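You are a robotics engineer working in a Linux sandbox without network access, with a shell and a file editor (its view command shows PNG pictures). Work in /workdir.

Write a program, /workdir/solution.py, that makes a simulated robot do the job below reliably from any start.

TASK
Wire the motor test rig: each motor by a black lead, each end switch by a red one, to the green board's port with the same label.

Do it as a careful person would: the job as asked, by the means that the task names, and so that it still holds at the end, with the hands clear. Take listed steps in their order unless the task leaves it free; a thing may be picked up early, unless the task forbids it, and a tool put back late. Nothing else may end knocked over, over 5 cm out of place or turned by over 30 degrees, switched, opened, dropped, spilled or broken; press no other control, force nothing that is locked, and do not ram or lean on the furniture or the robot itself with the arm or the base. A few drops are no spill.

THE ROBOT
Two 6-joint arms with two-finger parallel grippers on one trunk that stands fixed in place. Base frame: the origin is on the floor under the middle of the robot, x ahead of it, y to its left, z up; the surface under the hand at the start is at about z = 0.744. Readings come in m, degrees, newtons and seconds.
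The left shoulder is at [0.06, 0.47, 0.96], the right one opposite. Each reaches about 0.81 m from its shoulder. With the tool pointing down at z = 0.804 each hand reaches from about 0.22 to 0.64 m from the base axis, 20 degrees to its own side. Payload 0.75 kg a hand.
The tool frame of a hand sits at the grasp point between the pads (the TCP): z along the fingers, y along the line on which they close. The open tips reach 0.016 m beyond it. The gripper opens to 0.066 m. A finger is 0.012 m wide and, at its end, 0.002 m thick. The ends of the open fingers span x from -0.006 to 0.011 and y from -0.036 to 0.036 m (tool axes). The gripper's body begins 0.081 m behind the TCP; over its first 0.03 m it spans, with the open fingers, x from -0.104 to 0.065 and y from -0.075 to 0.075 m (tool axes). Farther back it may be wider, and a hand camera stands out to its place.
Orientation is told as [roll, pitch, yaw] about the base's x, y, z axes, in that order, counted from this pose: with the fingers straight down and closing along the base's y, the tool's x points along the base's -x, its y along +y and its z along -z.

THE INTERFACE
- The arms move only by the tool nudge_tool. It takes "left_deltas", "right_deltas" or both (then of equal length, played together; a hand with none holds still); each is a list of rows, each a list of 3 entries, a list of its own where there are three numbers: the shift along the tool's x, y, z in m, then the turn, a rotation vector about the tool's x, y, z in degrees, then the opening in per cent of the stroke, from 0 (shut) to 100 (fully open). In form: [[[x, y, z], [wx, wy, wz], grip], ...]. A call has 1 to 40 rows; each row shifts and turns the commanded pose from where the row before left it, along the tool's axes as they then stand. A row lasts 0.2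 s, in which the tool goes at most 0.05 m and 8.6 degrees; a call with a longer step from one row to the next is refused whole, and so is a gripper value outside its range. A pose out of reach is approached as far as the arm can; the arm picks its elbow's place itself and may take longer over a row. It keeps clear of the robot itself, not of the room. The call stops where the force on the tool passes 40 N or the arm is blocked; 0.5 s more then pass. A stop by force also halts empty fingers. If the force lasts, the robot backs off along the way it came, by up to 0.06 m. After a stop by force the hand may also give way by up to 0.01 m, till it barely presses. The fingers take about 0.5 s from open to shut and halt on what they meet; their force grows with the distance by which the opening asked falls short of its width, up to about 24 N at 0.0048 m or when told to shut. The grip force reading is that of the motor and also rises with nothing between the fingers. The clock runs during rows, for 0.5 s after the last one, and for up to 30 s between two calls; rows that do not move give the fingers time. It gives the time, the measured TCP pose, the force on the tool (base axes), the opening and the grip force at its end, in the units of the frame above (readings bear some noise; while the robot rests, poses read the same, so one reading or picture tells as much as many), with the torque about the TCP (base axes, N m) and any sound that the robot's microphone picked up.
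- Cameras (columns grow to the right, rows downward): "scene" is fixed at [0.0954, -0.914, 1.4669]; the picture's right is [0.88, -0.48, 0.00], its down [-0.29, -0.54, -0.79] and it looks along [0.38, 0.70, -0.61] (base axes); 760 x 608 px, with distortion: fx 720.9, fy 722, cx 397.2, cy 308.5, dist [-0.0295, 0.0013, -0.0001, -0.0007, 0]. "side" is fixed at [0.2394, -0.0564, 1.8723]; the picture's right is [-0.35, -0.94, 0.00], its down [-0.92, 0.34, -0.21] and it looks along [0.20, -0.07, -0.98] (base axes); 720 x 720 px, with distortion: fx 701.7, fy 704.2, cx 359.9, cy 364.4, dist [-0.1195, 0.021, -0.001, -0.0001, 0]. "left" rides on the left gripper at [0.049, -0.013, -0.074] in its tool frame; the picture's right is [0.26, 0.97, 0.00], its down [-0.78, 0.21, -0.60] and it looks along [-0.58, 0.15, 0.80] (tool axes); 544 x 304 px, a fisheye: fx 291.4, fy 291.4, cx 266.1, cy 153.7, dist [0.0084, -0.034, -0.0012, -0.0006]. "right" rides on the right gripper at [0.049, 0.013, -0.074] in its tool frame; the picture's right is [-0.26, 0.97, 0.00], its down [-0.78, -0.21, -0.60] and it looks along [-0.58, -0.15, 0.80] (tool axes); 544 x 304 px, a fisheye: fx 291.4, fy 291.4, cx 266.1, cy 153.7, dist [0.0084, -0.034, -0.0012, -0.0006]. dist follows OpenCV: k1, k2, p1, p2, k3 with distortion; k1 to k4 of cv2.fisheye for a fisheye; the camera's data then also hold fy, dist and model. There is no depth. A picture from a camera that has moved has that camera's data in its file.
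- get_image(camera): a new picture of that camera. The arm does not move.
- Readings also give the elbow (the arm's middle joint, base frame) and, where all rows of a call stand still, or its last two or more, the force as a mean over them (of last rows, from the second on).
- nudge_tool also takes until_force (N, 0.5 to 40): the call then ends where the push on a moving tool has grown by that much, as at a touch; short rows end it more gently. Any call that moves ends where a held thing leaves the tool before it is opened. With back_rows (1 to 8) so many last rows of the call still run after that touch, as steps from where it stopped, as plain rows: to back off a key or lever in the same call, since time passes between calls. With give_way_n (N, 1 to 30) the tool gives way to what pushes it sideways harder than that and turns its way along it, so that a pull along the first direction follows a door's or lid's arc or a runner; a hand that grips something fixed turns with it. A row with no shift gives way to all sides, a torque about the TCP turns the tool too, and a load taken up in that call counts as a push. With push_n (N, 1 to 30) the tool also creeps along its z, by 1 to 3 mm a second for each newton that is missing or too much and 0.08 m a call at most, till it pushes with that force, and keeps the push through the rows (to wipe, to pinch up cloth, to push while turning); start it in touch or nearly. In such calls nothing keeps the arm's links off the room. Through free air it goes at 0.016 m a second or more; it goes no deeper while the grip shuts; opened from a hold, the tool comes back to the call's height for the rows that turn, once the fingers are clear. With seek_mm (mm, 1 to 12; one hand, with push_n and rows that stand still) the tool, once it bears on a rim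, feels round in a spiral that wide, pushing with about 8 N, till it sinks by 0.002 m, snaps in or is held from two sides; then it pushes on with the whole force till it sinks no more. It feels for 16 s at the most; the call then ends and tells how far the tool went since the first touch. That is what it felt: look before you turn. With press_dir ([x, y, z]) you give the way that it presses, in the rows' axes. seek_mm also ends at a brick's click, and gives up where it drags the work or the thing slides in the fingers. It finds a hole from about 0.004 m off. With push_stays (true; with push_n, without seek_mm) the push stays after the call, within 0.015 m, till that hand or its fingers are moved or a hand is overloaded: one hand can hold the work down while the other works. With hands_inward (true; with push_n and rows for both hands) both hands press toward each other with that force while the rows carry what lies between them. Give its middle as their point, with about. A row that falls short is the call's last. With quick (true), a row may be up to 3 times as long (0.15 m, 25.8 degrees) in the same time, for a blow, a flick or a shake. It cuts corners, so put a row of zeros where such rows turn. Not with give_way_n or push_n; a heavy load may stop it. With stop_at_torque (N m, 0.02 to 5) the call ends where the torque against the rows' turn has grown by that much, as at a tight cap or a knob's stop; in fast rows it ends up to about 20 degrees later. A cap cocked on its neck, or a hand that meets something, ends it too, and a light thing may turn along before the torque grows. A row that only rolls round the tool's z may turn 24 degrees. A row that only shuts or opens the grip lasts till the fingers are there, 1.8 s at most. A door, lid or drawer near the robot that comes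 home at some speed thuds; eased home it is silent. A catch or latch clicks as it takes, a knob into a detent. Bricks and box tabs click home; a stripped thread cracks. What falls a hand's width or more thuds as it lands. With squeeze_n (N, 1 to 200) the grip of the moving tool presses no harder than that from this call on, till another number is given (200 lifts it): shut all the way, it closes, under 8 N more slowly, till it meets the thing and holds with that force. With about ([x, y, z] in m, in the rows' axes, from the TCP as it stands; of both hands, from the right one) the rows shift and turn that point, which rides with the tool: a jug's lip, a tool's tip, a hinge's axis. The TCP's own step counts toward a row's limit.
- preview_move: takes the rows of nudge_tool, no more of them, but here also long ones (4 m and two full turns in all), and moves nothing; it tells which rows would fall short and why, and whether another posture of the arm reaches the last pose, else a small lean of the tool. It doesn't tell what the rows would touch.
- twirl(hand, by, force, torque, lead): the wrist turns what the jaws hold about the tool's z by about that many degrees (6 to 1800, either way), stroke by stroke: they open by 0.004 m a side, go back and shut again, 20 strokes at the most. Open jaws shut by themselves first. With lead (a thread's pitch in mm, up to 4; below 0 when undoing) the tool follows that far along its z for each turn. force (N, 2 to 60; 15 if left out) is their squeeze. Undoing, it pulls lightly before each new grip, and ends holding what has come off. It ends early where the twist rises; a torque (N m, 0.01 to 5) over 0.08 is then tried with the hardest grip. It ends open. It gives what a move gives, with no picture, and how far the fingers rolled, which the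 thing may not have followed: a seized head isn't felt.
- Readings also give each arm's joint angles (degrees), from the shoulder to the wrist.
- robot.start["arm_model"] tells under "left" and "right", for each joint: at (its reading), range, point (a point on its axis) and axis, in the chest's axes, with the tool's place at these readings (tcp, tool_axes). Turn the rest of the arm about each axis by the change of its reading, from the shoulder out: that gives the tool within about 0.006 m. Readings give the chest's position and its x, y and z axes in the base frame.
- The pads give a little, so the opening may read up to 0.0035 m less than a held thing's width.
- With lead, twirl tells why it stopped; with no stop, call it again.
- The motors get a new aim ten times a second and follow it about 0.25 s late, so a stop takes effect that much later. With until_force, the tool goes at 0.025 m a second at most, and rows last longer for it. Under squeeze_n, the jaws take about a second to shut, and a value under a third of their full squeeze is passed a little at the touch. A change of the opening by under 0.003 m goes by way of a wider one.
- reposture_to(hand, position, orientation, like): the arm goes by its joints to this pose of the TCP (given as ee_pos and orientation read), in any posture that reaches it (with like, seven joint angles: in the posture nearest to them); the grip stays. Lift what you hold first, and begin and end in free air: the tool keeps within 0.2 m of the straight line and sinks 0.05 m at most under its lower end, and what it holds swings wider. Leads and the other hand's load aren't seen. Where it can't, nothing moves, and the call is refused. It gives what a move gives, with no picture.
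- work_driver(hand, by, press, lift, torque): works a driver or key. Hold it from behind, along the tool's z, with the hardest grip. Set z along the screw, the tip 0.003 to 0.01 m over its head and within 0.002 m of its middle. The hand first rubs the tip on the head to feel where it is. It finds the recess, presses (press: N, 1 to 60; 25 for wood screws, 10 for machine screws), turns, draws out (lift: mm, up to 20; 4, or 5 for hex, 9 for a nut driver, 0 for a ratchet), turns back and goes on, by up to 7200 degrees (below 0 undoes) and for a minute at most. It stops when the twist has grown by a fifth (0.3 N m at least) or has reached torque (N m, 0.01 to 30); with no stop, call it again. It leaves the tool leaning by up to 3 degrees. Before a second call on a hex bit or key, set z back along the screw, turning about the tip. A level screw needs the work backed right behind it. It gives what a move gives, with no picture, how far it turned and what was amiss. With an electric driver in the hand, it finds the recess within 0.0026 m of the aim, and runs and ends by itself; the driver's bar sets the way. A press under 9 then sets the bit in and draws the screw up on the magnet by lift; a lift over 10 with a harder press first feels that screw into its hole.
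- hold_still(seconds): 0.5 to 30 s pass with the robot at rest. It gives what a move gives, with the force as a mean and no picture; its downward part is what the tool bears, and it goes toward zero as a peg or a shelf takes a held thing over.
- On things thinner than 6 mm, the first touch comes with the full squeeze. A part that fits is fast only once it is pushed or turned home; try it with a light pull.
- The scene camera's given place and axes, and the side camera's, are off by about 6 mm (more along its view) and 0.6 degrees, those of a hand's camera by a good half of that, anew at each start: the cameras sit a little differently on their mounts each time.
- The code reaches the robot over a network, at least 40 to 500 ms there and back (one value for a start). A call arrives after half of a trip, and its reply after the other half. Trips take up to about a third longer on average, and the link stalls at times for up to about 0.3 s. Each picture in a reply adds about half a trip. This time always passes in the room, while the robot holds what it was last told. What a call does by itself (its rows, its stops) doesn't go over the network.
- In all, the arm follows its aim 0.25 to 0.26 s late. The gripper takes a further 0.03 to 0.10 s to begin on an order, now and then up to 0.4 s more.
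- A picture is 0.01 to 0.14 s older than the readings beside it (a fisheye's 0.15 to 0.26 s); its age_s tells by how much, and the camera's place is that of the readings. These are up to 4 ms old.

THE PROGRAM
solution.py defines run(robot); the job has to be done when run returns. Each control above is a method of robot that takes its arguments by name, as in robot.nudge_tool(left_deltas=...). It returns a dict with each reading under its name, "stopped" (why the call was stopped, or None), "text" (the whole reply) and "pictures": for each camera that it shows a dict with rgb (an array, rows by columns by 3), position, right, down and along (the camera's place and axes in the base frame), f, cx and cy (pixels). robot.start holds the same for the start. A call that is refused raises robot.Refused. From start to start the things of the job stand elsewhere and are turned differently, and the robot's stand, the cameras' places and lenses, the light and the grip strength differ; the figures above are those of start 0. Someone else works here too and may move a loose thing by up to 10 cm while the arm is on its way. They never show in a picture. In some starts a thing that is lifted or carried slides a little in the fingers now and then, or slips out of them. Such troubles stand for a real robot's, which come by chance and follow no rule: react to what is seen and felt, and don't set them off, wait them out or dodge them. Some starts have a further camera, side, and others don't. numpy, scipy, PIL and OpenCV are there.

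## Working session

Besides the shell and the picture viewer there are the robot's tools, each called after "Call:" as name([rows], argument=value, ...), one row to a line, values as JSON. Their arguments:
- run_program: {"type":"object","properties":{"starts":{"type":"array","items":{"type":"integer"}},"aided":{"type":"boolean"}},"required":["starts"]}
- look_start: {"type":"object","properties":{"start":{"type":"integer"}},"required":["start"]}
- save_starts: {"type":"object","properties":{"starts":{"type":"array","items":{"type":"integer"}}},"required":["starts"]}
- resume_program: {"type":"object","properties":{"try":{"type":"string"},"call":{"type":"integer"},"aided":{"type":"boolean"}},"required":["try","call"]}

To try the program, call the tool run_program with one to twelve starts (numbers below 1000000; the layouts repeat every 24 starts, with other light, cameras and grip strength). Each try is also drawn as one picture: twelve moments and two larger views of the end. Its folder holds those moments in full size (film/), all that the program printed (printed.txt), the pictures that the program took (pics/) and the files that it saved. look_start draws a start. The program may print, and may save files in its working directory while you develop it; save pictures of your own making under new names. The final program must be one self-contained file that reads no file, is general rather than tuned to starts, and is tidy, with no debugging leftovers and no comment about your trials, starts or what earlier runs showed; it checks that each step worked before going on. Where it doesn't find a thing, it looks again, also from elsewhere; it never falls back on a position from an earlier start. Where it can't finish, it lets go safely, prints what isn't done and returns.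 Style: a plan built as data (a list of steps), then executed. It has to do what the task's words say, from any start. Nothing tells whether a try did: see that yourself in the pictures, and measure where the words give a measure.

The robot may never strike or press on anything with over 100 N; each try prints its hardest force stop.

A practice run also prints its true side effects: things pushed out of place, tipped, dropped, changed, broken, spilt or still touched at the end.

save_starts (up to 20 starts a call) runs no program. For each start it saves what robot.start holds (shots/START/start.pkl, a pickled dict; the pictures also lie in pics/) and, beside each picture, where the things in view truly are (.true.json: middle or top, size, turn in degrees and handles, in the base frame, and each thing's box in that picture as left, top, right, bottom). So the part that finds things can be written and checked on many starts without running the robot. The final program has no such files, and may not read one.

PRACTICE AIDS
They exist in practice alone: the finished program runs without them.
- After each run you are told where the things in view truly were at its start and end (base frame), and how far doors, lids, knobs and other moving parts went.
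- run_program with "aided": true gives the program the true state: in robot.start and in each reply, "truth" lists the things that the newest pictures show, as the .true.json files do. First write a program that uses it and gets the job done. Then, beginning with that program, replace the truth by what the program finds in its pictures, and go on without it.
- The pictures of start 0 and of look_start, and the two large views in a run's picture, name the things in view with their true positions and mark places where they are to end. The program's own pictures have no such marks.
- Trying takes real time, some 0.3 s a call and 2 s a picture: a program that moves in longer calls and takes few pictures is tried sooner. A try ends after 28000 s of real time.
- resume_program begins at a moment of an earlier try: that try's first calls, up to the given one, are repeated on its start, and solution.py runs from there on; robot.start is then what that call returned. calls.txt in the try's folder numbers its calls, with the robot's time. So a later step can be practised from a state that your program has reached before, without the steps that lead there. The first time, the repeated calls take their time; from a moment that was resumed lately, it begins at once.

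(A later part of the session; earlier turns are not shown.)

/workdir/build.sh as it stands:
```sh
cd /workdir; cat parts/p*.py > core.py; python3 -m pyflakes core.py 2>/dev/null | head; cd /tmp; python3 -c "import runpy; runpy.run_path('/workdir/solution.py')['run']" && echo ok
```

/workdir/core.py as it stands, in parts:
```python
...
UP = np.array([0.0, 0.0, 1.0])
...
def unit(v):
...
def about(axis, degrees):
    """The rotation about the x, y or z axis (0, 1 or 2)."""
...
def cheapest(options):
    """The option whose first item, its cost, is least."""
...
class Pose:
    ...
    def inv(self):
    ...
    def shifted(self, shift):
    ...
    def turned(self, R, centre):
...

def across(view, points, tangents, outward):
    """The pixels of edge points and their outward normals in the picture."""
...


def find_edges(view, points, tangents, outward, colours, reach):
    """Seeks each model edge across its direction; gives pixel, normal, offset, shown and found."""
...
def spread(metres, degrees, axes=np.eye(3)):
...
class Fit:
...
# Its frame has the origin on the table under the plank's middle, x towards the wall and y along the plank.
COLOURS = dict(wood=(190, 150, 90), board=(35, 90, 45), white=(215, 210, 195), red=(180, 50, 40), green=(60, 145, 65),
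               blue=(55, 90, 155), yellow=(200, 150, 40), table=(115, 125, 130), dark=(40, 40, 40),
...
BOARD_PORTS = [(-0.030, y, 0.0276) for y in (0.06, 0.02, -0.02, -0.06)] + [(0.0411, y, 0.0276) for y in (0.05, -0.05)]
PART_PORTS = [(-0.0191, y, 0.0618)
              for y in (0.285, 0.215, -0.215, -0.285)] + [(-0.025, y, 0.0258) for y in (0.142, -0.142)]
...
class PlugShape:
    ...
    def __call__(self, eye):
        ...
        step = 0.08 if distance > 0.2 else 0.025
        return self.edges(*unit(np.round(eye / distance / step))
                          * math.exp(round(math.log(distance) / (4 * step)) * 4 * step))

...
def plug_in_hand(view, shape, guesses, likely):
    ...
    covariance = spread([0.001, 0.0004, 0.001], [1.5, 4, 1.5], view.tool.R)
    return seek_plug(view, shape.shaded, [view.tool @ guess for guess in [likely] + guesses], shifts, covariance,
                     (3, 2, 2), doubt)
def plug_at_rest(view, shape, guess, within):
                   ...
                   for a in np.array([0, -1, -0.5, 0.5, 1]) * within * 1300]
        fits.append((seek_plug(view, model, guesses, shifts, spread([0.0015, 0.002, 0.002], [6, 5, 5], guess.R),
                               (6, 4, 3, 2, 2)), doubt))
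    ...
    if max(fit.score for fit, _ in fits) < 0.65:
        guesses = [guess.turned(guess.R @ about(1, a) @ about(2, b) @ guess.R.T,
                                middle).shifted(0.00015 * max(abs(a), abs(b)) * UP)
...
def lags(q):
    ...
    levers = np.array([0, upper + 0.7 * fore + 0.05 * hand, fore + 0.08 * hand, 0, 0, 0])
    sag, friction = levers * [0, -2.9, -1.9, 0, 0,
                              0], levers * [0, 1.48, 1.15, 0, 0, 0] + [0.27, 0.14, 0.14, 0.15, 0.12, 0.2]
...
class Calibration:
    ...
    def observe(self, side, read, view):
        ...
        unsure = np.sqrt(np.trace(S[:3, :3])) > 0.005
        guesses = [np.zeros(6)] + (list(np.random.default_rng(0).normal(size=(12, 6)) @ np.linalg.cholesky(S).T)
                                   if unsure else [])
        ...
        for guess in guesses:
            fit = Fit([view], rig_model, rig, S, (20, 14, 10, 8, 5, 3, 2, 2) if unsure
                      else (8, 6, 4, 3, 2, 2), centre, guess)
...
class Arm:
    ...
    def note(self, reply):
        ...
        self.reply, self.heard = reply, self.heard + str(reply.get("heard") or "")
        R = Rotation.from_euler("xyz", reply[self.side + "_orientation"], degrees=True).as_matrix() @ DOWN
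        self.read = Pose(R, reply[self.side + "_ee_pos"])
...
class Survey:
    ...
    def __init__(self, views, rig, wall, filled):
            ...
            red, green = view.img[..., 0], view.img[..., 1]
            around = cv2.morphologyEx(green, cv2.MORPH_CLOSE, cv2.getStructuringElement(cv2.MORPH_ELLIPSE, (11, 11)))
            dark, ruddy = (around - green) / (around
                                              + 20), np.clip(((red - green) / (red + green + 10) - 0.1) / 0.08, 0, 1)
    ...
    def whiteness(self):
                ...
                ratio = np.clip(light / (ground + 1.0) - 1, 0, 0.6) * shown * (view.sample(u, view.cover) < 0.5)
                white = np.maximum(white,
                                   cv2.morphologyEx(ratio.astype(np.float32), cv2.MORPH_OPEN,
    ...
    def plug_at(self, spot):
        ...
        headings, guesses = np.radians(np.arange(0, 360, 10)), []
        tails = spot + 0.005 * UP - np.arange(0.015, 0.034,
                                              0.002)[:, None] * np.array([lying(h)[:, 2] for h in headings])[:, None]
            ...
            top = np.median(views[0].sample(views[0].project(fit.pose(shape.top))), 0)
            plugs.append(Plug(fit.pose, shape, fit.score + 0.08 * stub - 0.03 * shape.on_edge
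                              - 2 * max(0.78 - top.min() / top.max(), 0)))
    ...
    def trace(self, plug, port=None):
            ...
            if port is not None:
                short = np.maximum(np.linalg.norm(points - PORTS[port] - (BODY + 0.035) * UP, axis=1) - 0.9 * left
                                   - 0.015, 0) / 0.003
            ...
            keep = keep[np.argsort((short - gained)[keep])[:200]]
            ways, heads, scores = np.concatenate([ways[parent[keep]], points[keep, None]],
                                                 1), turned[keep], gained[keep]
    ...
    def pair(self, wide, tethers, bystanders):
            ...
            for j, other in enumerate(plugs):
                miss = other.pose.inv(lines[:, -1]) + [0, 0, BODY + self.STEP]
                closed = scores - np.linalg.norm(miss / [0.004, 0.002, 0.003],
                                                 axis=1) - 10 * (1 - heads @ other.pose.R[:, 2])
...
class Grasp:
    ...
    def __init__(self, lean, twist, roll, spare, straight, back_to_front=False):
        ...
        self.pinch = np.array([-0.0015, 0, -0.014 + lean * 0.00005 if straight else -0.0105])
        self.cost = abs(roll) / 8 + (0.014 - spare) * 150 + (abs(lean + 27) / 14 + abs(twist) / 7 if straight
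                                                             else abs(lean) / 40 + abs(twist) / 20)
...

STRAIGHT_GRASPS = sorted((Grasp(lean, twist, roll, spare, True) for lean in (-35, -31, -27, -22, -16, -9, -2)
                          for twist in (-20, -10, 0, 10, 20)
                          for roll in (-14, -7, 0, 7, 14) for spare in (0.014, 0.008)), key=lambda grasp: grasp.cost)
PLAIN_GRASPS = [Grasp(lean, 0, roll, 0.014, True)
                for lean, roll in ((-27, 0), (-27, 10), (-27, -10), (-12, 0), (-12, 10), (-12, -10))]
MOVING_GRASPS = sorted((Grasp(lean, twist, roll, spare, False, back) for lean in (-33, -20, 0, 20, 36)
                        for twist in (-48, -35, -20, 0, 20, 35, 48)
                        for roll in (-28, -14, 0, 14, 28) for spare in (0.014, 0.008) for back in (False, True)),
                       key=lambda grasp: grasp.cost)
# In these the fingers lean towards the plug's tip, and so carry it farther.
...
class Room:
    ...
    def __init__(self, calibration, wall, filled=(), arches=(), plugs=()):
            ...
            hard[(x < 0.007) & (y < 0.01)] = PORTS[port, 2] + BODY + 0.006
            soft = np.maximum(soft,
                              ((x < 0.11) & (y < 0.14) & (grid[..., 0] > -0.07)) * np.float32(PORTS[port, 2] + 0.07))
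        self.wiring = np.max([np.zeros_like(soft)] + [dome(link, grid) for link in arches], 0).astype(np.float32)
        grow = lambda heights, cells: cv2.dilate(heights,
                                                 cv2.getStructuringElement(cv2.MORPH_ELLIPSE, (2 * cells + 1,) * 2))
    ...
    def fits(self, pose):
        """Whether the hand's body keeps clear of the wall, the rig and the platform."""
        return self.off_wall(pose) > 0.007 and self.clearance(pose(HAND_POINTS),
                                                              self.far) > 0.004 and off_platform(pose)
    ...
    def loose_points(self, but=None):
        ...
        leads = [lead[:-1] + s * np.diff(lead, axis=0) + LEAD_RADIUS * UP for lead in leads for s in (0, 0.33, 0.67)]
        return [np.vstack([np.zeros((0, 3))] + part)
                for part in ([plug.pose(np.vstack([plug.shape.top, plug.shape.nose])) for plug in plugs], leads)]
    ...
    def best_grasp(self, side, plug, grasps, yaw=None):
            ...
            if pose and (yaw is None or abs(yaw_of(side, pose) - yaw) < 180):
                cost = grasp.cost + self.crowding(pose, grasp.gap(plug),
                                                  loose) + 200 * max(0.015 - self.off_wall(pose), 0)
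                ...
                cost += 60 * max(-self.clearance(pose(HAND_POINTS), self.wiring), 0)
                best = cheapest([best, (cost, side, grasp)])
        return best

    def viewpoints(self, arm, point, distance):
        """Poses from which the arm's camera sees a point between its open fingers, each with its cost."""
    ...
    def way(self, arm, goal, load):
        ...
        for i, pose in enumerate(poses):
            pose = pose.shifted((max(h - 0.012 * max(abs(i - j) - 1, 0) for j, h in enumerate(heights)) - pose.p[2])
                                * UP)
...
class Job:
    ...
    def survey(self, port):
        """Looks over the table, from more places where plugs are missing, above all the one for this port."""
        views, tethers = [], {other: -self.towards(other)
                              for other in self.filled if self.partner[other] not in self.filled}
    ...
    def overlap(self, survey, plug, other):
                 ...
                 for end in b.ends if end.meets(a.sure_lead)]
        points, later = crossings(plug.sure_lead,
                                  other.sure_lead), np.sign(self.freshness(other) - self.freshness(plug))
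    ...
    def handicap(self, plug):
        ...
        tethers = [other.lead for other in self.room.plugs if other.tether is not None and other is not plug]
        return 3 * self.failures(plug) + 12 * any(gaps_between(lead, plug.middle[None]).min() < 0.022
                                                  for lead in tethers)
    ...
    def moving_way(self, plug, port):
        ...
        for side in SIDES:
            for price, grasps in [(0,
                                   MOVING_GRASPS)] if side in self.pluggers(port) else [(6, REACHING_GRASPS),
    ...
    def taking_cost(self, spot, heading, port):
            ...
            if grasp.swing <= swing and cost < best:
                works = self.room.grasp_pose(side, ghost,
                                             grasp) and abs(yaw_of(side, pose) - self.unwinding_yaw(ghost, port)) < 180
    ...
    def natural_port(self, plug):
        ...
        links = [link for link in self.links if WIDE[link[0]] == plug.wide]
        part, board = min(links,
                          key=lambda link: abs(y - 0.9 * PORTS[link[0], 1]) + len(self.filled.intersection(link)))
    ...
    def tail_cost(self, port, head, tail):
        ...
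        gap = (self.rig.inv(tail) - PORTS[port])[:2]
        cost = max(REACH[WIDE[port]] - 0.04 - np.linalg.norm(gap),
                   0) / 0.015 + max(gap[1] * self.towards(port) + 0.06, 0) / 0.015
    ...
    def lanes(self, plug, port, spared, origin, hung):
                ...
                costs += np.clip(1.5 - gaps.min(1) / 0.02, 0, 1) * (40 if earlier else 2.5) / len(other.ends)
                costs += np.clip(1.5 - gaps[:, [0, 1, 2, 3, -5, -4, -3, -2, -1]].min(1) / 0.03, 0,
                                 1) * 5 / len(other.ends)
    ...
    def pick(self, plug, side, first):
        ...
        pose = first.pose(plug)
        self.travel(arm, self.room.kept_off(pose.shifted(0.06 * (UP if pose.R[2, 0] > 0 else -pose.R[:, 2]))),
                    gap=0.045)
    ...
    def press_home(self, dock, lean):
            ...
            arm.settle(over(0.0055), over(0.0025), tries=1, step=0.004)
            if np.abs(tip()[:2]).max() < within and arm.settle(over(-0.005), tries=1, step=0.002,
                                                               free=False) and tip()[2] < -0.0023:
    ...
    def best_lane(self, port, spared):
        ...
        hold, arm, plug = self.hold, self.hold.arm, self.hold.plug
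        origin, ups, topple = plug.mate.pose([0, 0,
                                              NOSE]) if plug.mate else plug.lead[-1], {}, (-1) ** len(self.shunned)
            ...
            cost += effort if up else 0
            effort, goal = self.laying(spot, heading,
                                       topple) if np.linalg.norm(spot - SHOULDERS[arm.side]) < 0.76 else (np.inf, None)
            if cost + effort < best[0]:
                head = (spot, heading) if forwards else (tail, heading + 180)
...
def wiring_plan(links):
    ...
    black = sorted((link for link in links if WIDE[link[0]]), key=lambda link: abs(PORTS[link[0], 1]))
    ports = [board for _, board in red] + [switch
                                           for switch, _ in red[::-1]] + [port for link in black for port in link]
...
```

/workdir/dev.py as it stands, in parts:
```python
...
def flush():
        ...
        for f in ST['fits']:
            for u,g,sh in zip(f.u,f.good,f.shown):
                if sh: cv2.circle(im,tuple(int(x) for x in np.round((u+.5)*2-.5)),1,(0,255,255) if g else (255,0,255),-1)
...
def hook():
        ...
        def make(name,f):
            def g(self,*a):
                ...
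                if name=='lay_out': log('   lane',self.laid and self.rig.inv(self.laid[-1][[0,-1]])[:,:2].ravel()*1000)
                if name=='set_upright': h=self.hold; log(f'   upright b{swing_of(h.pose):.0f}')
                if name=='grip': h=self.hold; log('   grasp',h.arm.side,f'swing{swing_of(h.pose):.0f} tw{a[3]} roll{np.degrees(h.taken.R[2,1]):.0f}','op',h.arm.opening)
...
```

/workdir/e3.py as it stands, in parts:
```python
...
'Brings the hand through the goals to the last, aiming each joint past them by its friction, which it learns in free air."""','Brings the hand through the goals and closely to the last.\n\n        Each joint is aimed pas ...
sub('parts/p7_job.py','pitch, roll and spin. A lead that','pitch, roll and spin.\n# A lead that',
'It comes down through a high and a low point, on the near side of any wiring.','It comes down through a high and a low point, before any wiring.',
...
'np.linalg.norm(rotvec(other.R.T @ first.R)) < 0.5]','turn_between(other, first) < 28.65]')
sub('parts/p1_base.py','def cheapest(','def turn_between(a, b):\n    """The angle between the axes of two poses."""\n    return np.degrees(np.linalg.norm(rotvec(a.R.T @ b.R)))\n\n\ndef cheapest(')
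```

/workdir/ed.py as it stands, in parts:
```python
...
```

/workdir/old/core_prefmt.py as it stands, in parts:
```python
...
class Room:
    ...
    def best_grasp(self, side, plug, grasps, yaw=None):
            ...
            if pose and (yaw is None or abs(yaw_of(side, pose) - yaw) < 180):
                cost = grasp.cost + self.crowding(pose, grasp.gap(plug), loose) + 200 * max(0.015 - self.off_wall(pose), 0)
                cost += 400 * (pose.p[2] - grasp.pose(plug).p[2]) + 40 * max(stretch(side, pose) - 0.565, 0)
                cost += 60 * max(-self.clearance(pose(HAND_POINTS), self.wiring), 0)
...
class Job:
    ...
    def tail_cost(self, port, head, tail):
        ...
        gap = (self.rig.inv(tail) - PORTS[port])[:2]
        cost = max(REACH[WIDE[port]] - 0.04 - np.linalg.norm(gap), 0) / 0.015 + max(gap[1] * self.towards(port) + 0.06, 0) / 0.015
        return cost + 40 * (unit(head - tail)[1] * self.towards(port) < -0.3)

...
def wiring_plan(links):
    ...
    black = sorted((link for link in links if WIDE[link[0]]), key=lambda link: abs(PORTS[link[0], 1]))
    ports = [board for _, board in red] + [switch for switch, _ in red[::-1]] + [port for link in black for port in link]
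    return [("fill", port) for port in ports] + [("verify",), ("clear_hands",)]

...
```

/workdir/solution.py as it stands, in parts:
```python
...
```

```bash
cd /workdir && cat > e4.py <<'EOF'
import ast,glob,textwrap
def stmt(part,start,new,head=False):
    """replace the statement (or its header) whose first line starts with `start`"""
    f=glob.glob(f'/workdir/parts/{part}*.py')[0]; s=open(f).read(); L=s.split('\n')
    ns=[n for n in ast.walk(ast.parse(s)) if isinstance(n,ast.stmt) and L[n.lineno-1].strip().startswith(start)]
    assert len(ns)==1,(start,len(ns)); n=ns[0]; end=n.body[0].lineno-1 if hasattr(n,'body') else n.end_lineno
    L[n.lineno-1:end]=textwrap.indent(new,' '*n.col_offset).split('\n'); open(f,'w').write('\n'.join(L))
stmt('p2','COLOURS =','''COLOURS = dict(wood=(190, 150, 90), board=(35, 90, 45), table=(115, 125, 130),
               white=(215, 210, 195), grey=(120, 120, 115), dark=(40, 40, 40),
               red=(180, 50, 40), green=(60, 145, 65), blue=(55, 90, 155), yellow=(200, 150, 40))''')
stmt('p2','PART_PORTS =','''PART_PORTS = ([(-0.0191, y, 0.0618) for y in (0.285, 0.215, -0.215, -0.285)]
              + [(-0.025, y, 0.0258) for y in (0.142, -0.142)])''')
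stmt('p2','return self.edges(','''rounded = math.exp(round(math.log(distance) / (4 * step)) * 4 * step)
return self.edges(*unit(np.round(eye / distance / step)) * rounded)''')
stmt('p2','guesses = [guess.turned(guess.R @','''tilts = [(guess.R @ about(1, a) @ about(2, b) @ guess.R.T, 0.00015 * max(abs(a), abs(b)))
         for a in (0, -35, -18, 18, 35) for b in (0, -25, 25)]
guesses = [guess.turned(R, middle).shifted(rise * UP) for R, rise in tilts]''')
stmt('p2','fits.append((seek_plug(','''covariance = spread([0.0015, 0.002, 0.002], [6, 5, 5], guess.R)
fits.append((seek_plug(view, model, guesses, shifts, covariance, (6, 4, 3, 2, 2)), doubt))''')
stmt('p2','return seek_plug(view, shape.shaded','''poses = [view.tool @ guess for guess in [likely] + guesses]
return seek_plug(view, shape.shaded, poses, shifts, covariance, (3, 2, 2), doubt)''')
stmt('p3','sag, friction =','''sag = levers * [0, -2.9, -1.9, 0, 0, 0]
friction = levers * [0, 1.48, 1.15, 0, 0, 0] + [0.27, 0.14, 0.14, 0.15, 0.12, 0.2]''')
stmt('p3','guesses = [np.zeros(6)]','''guesses, reaches = [np.zeros(6)], (8, 6, 4, 3, 2, 2)
if unsure:
    guesses += list(np.random.default_rng(0).normal(size=(12, 6)) @ np.linalg.cholesky(S).T)
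    reaches = (20, 14, 10, 8, 5, 3, 2, 2)''')
stmt('p3','fit = Fit([view], rig_model','fit = Fit([view], rig_model, rig, S, reaches, centre, guess)')
stmt('p5','dark, ruddy =','''dark = (around - green) / (around + 20)
ruddy = np.clip(((red - green) / (red + green + 10) - 0.1) / 0.08, 0, 1)''')
stmt('p5','around = cv2','around = cv2.morphologyEx(green, cv2.MORPH_CLOSE, disc(11))')
stmt('p5','white = np.maximum(white','white = np.maximum(white, cv2.morphologyEx(ratio.astype(np.float32), cv2.MORPH_OPEN, disc(5)))')
stmt('p5','tails = spot','''noses = np.array([lying(heading)[:, 2] for heading in headings])
tails = spot + 0.005 * UP - np.arange(0.015, 0.034, 0.002)[:, None] * noses[:, None]''')
stmt('p5','plugs.append(Plug(fit.pose','''score = fit.score + 0.08 * stub - 0.03 * shape.on_edge - 2 * max(0.78 - top.min() / top.max(), 0)
plugs.append(Plug(fit.pose, shape, score))''')
stmt('p5','short = np.maximum(np.linalg','''to_go = np.linalg.norm(points - PORTS[port] - (BODY + 0.035) * UP, axis=1)
short = np.maximum(to_go - 0.9 * left - 0.015, 0) / 0.003''')
stmt('p5','ways, heads, scores = np.concatenate','''ways = np.concatenate([ways[parent[keep]], points[keep, None]], 1)
heads, scores = turned[keep], gained[keep]''')
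stmt('p5','miss = other.pose','miss = (other.pose.inv(lines[:, -1]) + [0, 0, BODY + self.STEP]) / [0.004, 0.002, 0.003]')
stmt('p5','closed = scores','closed = scores - np.linalg.norm(miss, axis=1) - 10 * (1 - heads @ other.pose.R[:, 2])')
stmt('p6','self.cost = abs(roll)','''slant = abs(lean + 27) / 14 + abs(twist) / 7 if straight else abs(lean) / 40 + abs(twist) / 20
self.cost = abs(roll) / 8 + (0.014 - spare) * 150 + slant''')
stmt('p6','STRAIGHT_GRASPS =','''STRAIGHT_GRASPS = sorted((Grasp(lean, twist, roll, spare, True)
                          for lean in (-35, -31, -27, -22, -16, -9, -2) for twist in (-20, -10, 0, 10, 20)
                          for roll in (-14, -7, 0, 7, 14) for spare in (0.014, 0.008)),
                         key=lambda grasp: grasp.cost)''')
stmt('p6','MOVING_GRASPS =','''MOVING_GRASPS = sorted((Grasp(lean, twist, roll, spare, False, back)
                        for lean in (-33, -20, 0, 20, 36) for twist in (-48, -35, -20, 0, 20, 35, 48)
                        for roll in (-28, -14, 0, 14, 28) for spare in (0.014, 0.008) for back in (False, True)),
                       key=lambda grasp: grasp.cost)''')
stmt('p6','soft = np.maximum(soft','''around = (x < 0.11) & (y < 0.14) & (grid[..., 0] > -0.07)
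soft = np.maximum(soft, around * np.float32(PORTS[port, 2] + 0.07))''')
stmt('p6','grow = lambda','grow = lambda heights, cells: cv2.dilate(heights, disc(2 * cells + 1))')
stmt('p6','return self.off_wall(pose) > 0.007','''return (self.off_wall(pose) > 0.007 and self.clearance(pose(HAND_POINTS), self.far) > 0.004
        and off_platform(pose))''')
stmt('p6','return [np.vstack([np.zeros((0, 3))]','''tops = [plug.pose(np.vstack([plug.shape.top, plug.shape.nose])) for plug in plugs]
return [np.vstack([np.zeros((0, 3))] + part) for part in (tops, leads)]''')
stmt('p6','cost = grasp.cost + self.crowding','''cost = grasp.cost + self.crowding(pose, grasp.gap(plug), loose)
cost += 200 * max(0.015 - self.off_wall(pose), 0)''')
stmt('p6','pose = pose.shifted((max(h','''height = max(h - 0.012 * max(abs(i - j) - 1, 0) for j, h in enumerate(heights))
pose = pose.shifted((height - pose.p[2]) * UP)''')
stmt('p7','views, tethers =','''tethers = {other: -self.towards(other) for other in self.filled if self.partner[other] not in self.filled}
views = []''')
stmt('p7','points, later =','''points = crossings(plug.sure_lead, other.sure_lead)
later = np.sign(self.freshness(other) - self.freshness(plug))''')
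stmt('p7','return 3 * self.failures','''passed_over = any(gaps_between(lead, plug.middle[None]).min() < 0.022 for lead in tethers)
return 3 * self.failures(plug) + 12 * passed_over''')
stmt('p7','for price, grasps in','''offers = [(0, MOVING_GRASPS)] if side in self.pluggers(port) else [(6, REACHING_GRASPS), (9, MOVING_GRASPS)]
for price, grasps in offers:''')
stmt('p7','works = self.room','''works = (self.room.grasp_pose(side, ghost, grasp)
         and abs(yaw_of(side, pose) - self.unwinding_yaw(ghost, port)) < 180)''')
stmt('p7','part, board = min(links','''distance = lambda link: abs(y - 0.9 * PORTS[link[0], 1]) + len(self.filled.intersection(link))
part, board = min(links, key=distance)''')
stmt('p7','cost = max(REACH[WIDE[port]] - 0.04','''cost = max(REACH[WIDE[port]] - 0.04 - np.linalg.norm(gap), 0) / 0.015
cost += max(gap[1] * self.towards(port) + 0.06, 0) / 0.015''')
stmt('p7','costs += np.clip(1.5 - gaps[:, [0','''at_ends = np.hstack([gaps[:, :4], gaps[:, -5:]])
costs += np.clip(1.5 - at_ends.min(1) / 0.03, 0, 1) * 5 / len(other.ends)''')
stmt('p7','self.travel(arm, self.room.kept_off(pose.shifted(0.06','''back = UP if pose.R[2, 0] > 0 else -pose.R[:, 2]
self.travel(arm, self.room.kept_off(pose.shifted(0.06 * back)), gap=0.045)''')
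stmt('p7','if np.abs(tip()[:2]).max() < within','''centred = np.abs(tip()[:2]).max() < within
if centred and arm.settle(over(-0.005), tries=1, step=0.002, free=False) and tip()[2] < -0.0023:''')
stmt('p7','origin, ups, topple =','''ups, topple = {}, (-1) ** len(self.shunned)
origin = plug.mate.pose([0, 0, NOSE]) if plug.mate else plug.lead[-1]''')
stmt('p7','ports = [board for','''ports = [board for _, board in red] + [switch for switch, _ in red[::-1]]
ports += [port for link in black for port in link]''')
from ed import *
sub('parts/p7_job.py','''                best = cheapest([best,
                                 (cost + effort + self.tail_cost(port, plug.middle, plug.lead[-1]), plug, port, side,
                                  grasp, None)])
''','''                effort += self.tail_cost(port, plug.middle, plug.lead[-1])
                best = cheapest([best, (cost + effort, plug, port, side, grasp, None)])
''','''            effort, goal = self.laying(spot, heading,
                                       topple) if np.linalg.norm(spot - SHOULDERS[arm.side]) < 0.76 else (np.inf, None)
''','''            near = np.linalg.norm(spot - SHOULDERS[arm.side]) < 0.76
            effort, goal = self.laying(spot, heading, topple) if near else (np.inf, None)
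''')
sub('parts/p1_base.py','def across(','def disc(size):\n    return cv2.getStructuringElement(cv2.MORPH_ELLIPSE, (size, size))\n\n\ndef across(')
EOF
python3 e4.py; python3 fmt.py; sh build.sh; cat > t32.py <<'EOF'
"""regression: digest of offline decisions"""
import sys,off,dev,core,t13,glob,hashlib,numpy as np
from core import *
from dev import fmt
for d in sys.argv[1:]:
    fs=sorted(int(f.split('/s')[-1][:-4]) for f in glob.glob(f'runs/{d}/s[0-9]*.pkl'))
    for sn in fs[::4]:
        job,views=off.restore('runs/'+d,sn); S=off.survey(job,views); rec=t13.fake(job); job.hold=None
        port=next((p for p in job.wanted if p not in job.filled),None); job.survey=lambda p:S
        t13.W[0]=0.016 if WIDE[port] else 0.012
        f=plug_at_rest(S.best_views(S.plugs[0].middle)[0],S.plugs[0].shape,S.plugs[0].pose.shifted([0.02*(sn%2),0,0]),0.005)
        try: job.advance(port); e=''
        except Trouble as t: e=t
        print(d,sn,port,len(S.plugs),f'{sum(p.score for p in S.plugs):.6f} {f.score:.6f}',len(rec),np.sum([a.p for s,a in rec],0).round(5).tolist() if rec else '',e)
EOF
mkdir -p /tmp/oldc && cp old/core_prefmt.py /tmp/oldc/core.py && (python3 t32.py 031_start31 031_start46 > /tmp/new.txt 2>&1 & python3 -c "
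import sys; sys.path.insert(0,'/tmp/oldc'); import core; sys.path.insert(0,'/workdir'); sys.argv=['','031_start31','031_start46']; exec(open('t32.py').read())" > /tmp/old.txt 2>&1; wait); diff /tmp/old.txt /tmp/new.txt && cat /tmp/new.txt
```

```text
ok
031_start31 39 5 12 9.984146 0.501688 157 [65.38796, -0.98808, 141.34212] 
031_start31 334 10 9 7.530018 0.785942 235 [78.39689, 12.77747, 199.91893] 
031_start31 715 2 7 5.804907 0.635646 265 [91.23855, -16.54085, 227.58511] 
031_start31 1041 6 4 3.421823 0.553831 205 [71.35054, 47.50355, 174.64007] 
031_start46 39 5 12 10.186675 0.560354 261 [108.70072, -30.82874, 222.18625] 
031_start46 212 4 11 9.264138 0.826515 125 [67.5861, -53.1958, 107.26632] 
031_start46 436 7 8 6.793110 0.788825 255 [103.48449, 26.08405, 223.29442] 
031_start46 629 2 7 5.944837 0.420247 249 [101.12866, -29.14161, 209.96203] 
031_start46 853 6 4 3.425860 0.740586 191 [102.11307, -11.99385, 185.06187] 
031_start46 1048 0 3 2.479116 0.774765 234 [88.18231, -14.16585, 196.0301] 
```

```bash
cd /workdir && ls runs | grep -E '^030' | tr '\n' ' '; python3 - <<'EOF'
from ed import *
sub('dev.py',"            for u,g,sh in zip(f.u,f.good,f.shown):","""            E=f.model(f.pose.inv(v.pose.p)); U,_,o,shown,found=find_edges(v,f.pose(E[:,:3]),E[:,3:6]@f.pose.R.T,E[:,6:9]@f.pose.R.T,E[:,9:12],2)
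            for u,g,sh in zip(U,found&(abs(o)<0.8),shown):""",
"log(f'   upright b{swing_of(h.pose):.0f}')","log(f'   upright b{swing_of(h.pose):.0f} rise {h.arm.rise*1000:.1f}')")
EOF
grep -n "upright" stats.py t29.py | cut -c1-200
cat > inline.sh <<'EOF'
cd /workdir; cat parts/p*.py > core.py; python3 - <<'E'
s="import sys, types\n"
for n in ('core','dev'):
    s+=f"m = sys.modules[{n!r}] = types.ModuleType({n!r})\nexec(compile({open(n+'.py').read()!r}, {n+'_inline'!r}, 'exec'), m.__dict__)\n"
s+="import dev\ndef run(robot):\n    dev.LIMIT[0] = 4300\n    dev.play(robot, most=9, goes=40)\n"
open('solution.py','w').write(s)
E
cd /tmp; python3 -c "import runpy; runpy.run_path('/workdir/solution.py')['run']" && echo ok
EOF
sh inline.sh; mkdir -p /tmp/mock && cd /tmp/mock && cat > m.py <<'EOF'
import pickle,runpy,sys,numpy as np
run=runpy.run_path('/workdir/solution.py')['run']
class R:
    class Refused(Exception): pass
    def __init__(s): s.start=pickle.load(open('/workdir/shots/3/start.pkl','rb')); s.r=dict(s.start)
    def reposture_to(s,**k): return s.r
    def get_image(s,camera): return s.r
    def nudge_tool(s,**k):
        from scipy.spatial.transform import Rotation as Ro
        s.r=dict(s.r); D=np.diag([-1.,1,-1])
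        for h in('left','right'):
            p=np.array(s.r[h+'_ee_pos']); M=Ro.from_euler('xyz',s.r[h+'_orientation'],degrees=True).as_matrix()@D
            for a,b,g in k.get(h+'_deltas',[]): p=p+M@a; M=M@Ro.from_rotvec(b,degrees=True).as_matrix()
            s.r[h+'_ee_pos']=p.tolist(); s.r[h+'_orientation']=Ro.from_matrix(M@D).as_euler('xyz',degrees=True).tolist()
        return s.r
run(R())
EOF
timeout 300 python3 m.py; tail -12 log.txt | cut -c1-200
```

```text
030_start0 030_start10 030_start13 030_start15 030_start16 030_start17 030_start2 030_start20 030_start22 030_start3 030_start4 030_start9 stats.py:22:        elif l.startswith('> ') and 'set_upright(' in l: cur+=' UP'+l.split(',')[1].split(')')[0]+'e'*('edge' in l)
t29.py:11:        m=re.match(r'> #(\d+) set_upright\((\w+),(\d+)',l)
ok
    #1124 look r 472 0.97 s0 [-0.  0.  0.] pinch [  2.3 -29.6 249.2]
    #1125 nud r 9  [0.32700931019774104, -0.4230643545443352, 0.9820393950829059] [-5.124362092418353, 9.38406735286893, 3.831372481090449] F [0.3, -0.2, -1.3] op 0.066 q [0.0, 87.2, 52.3] t 0.0
    #1126 look r 473 0.97 s0 [-0. -0. -0.] pinch [  2.3 -29.6 249.2]
    #1127 nud r 9  [0.32449070035428473, -0.5582787407174957, 0.9876686575888849] [-5.263446930234847, 10.963315227670511, 3.682030486803784] F [0.3, -0.2, -1.3] op 0.066 q [0.0, 87.2, 52.3] t 0.0
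    #1128 look r 473 0.97 s0 [-0.  0.  0.] pinch [  2.3 -29.6 249.2]
    #1129 nud r 7  [0.2773178200437003, -0.5241679975440272, 1.0554597829045538] [-5.7174149951065445, 0.9633176463567016, 3.40880786566059] F [0.3, -0.2, -1.3] op 0.066 q [0.0, 87.2, 52.3] t 0.0
    #1130 nud l 20  [0.32374874641854545, 0.11847901777166639, 0.9837693919543419] [-2.9255418724972175, 11.544809542878436, 1.7572812284520387] F [-0.3, 0.3, 0.1] op 0.0659 q [0.0, 101.0, 59.4] t 0.0
    #1131 look l 402 0.85 s0 [ 0.  0. -0.] pinch [-66.  215.5 342.8]
    #1132 nud l 9  [0.3254726751760021, 0.2528004227604516, 0.9815873412801074] [-2.636635537845891, 10.766025011418064, 2.1289229918195334] F [-0.3, 0.3, 0.1] op 0.0659 q [0.0, 101.0, 59.4] t 0.0
    #1133 look l 403 0.85 s0 [0. 0. 0.] pinch [-66.  215.4 342.7]
    #1134 nud l 9  [0.3280573523032285, 0.3886111808668138, 0.9810398720750872] [-2.144137243944517, 9.656556421595301, 2.263545754356444] F [-0.3, 0.3, 0.1] op 0.0659 q [0.0, 101.0, 59.4] t 0.0
    #1135 look l 405 0.85 s0 [ 0.  0. -0.] pinch [-66.  215.5 342.8]
```

```bash
cd /workdir && pkill -f m.py; cp -r parts old/parts_ctx14b
```

```text
(no output)
```

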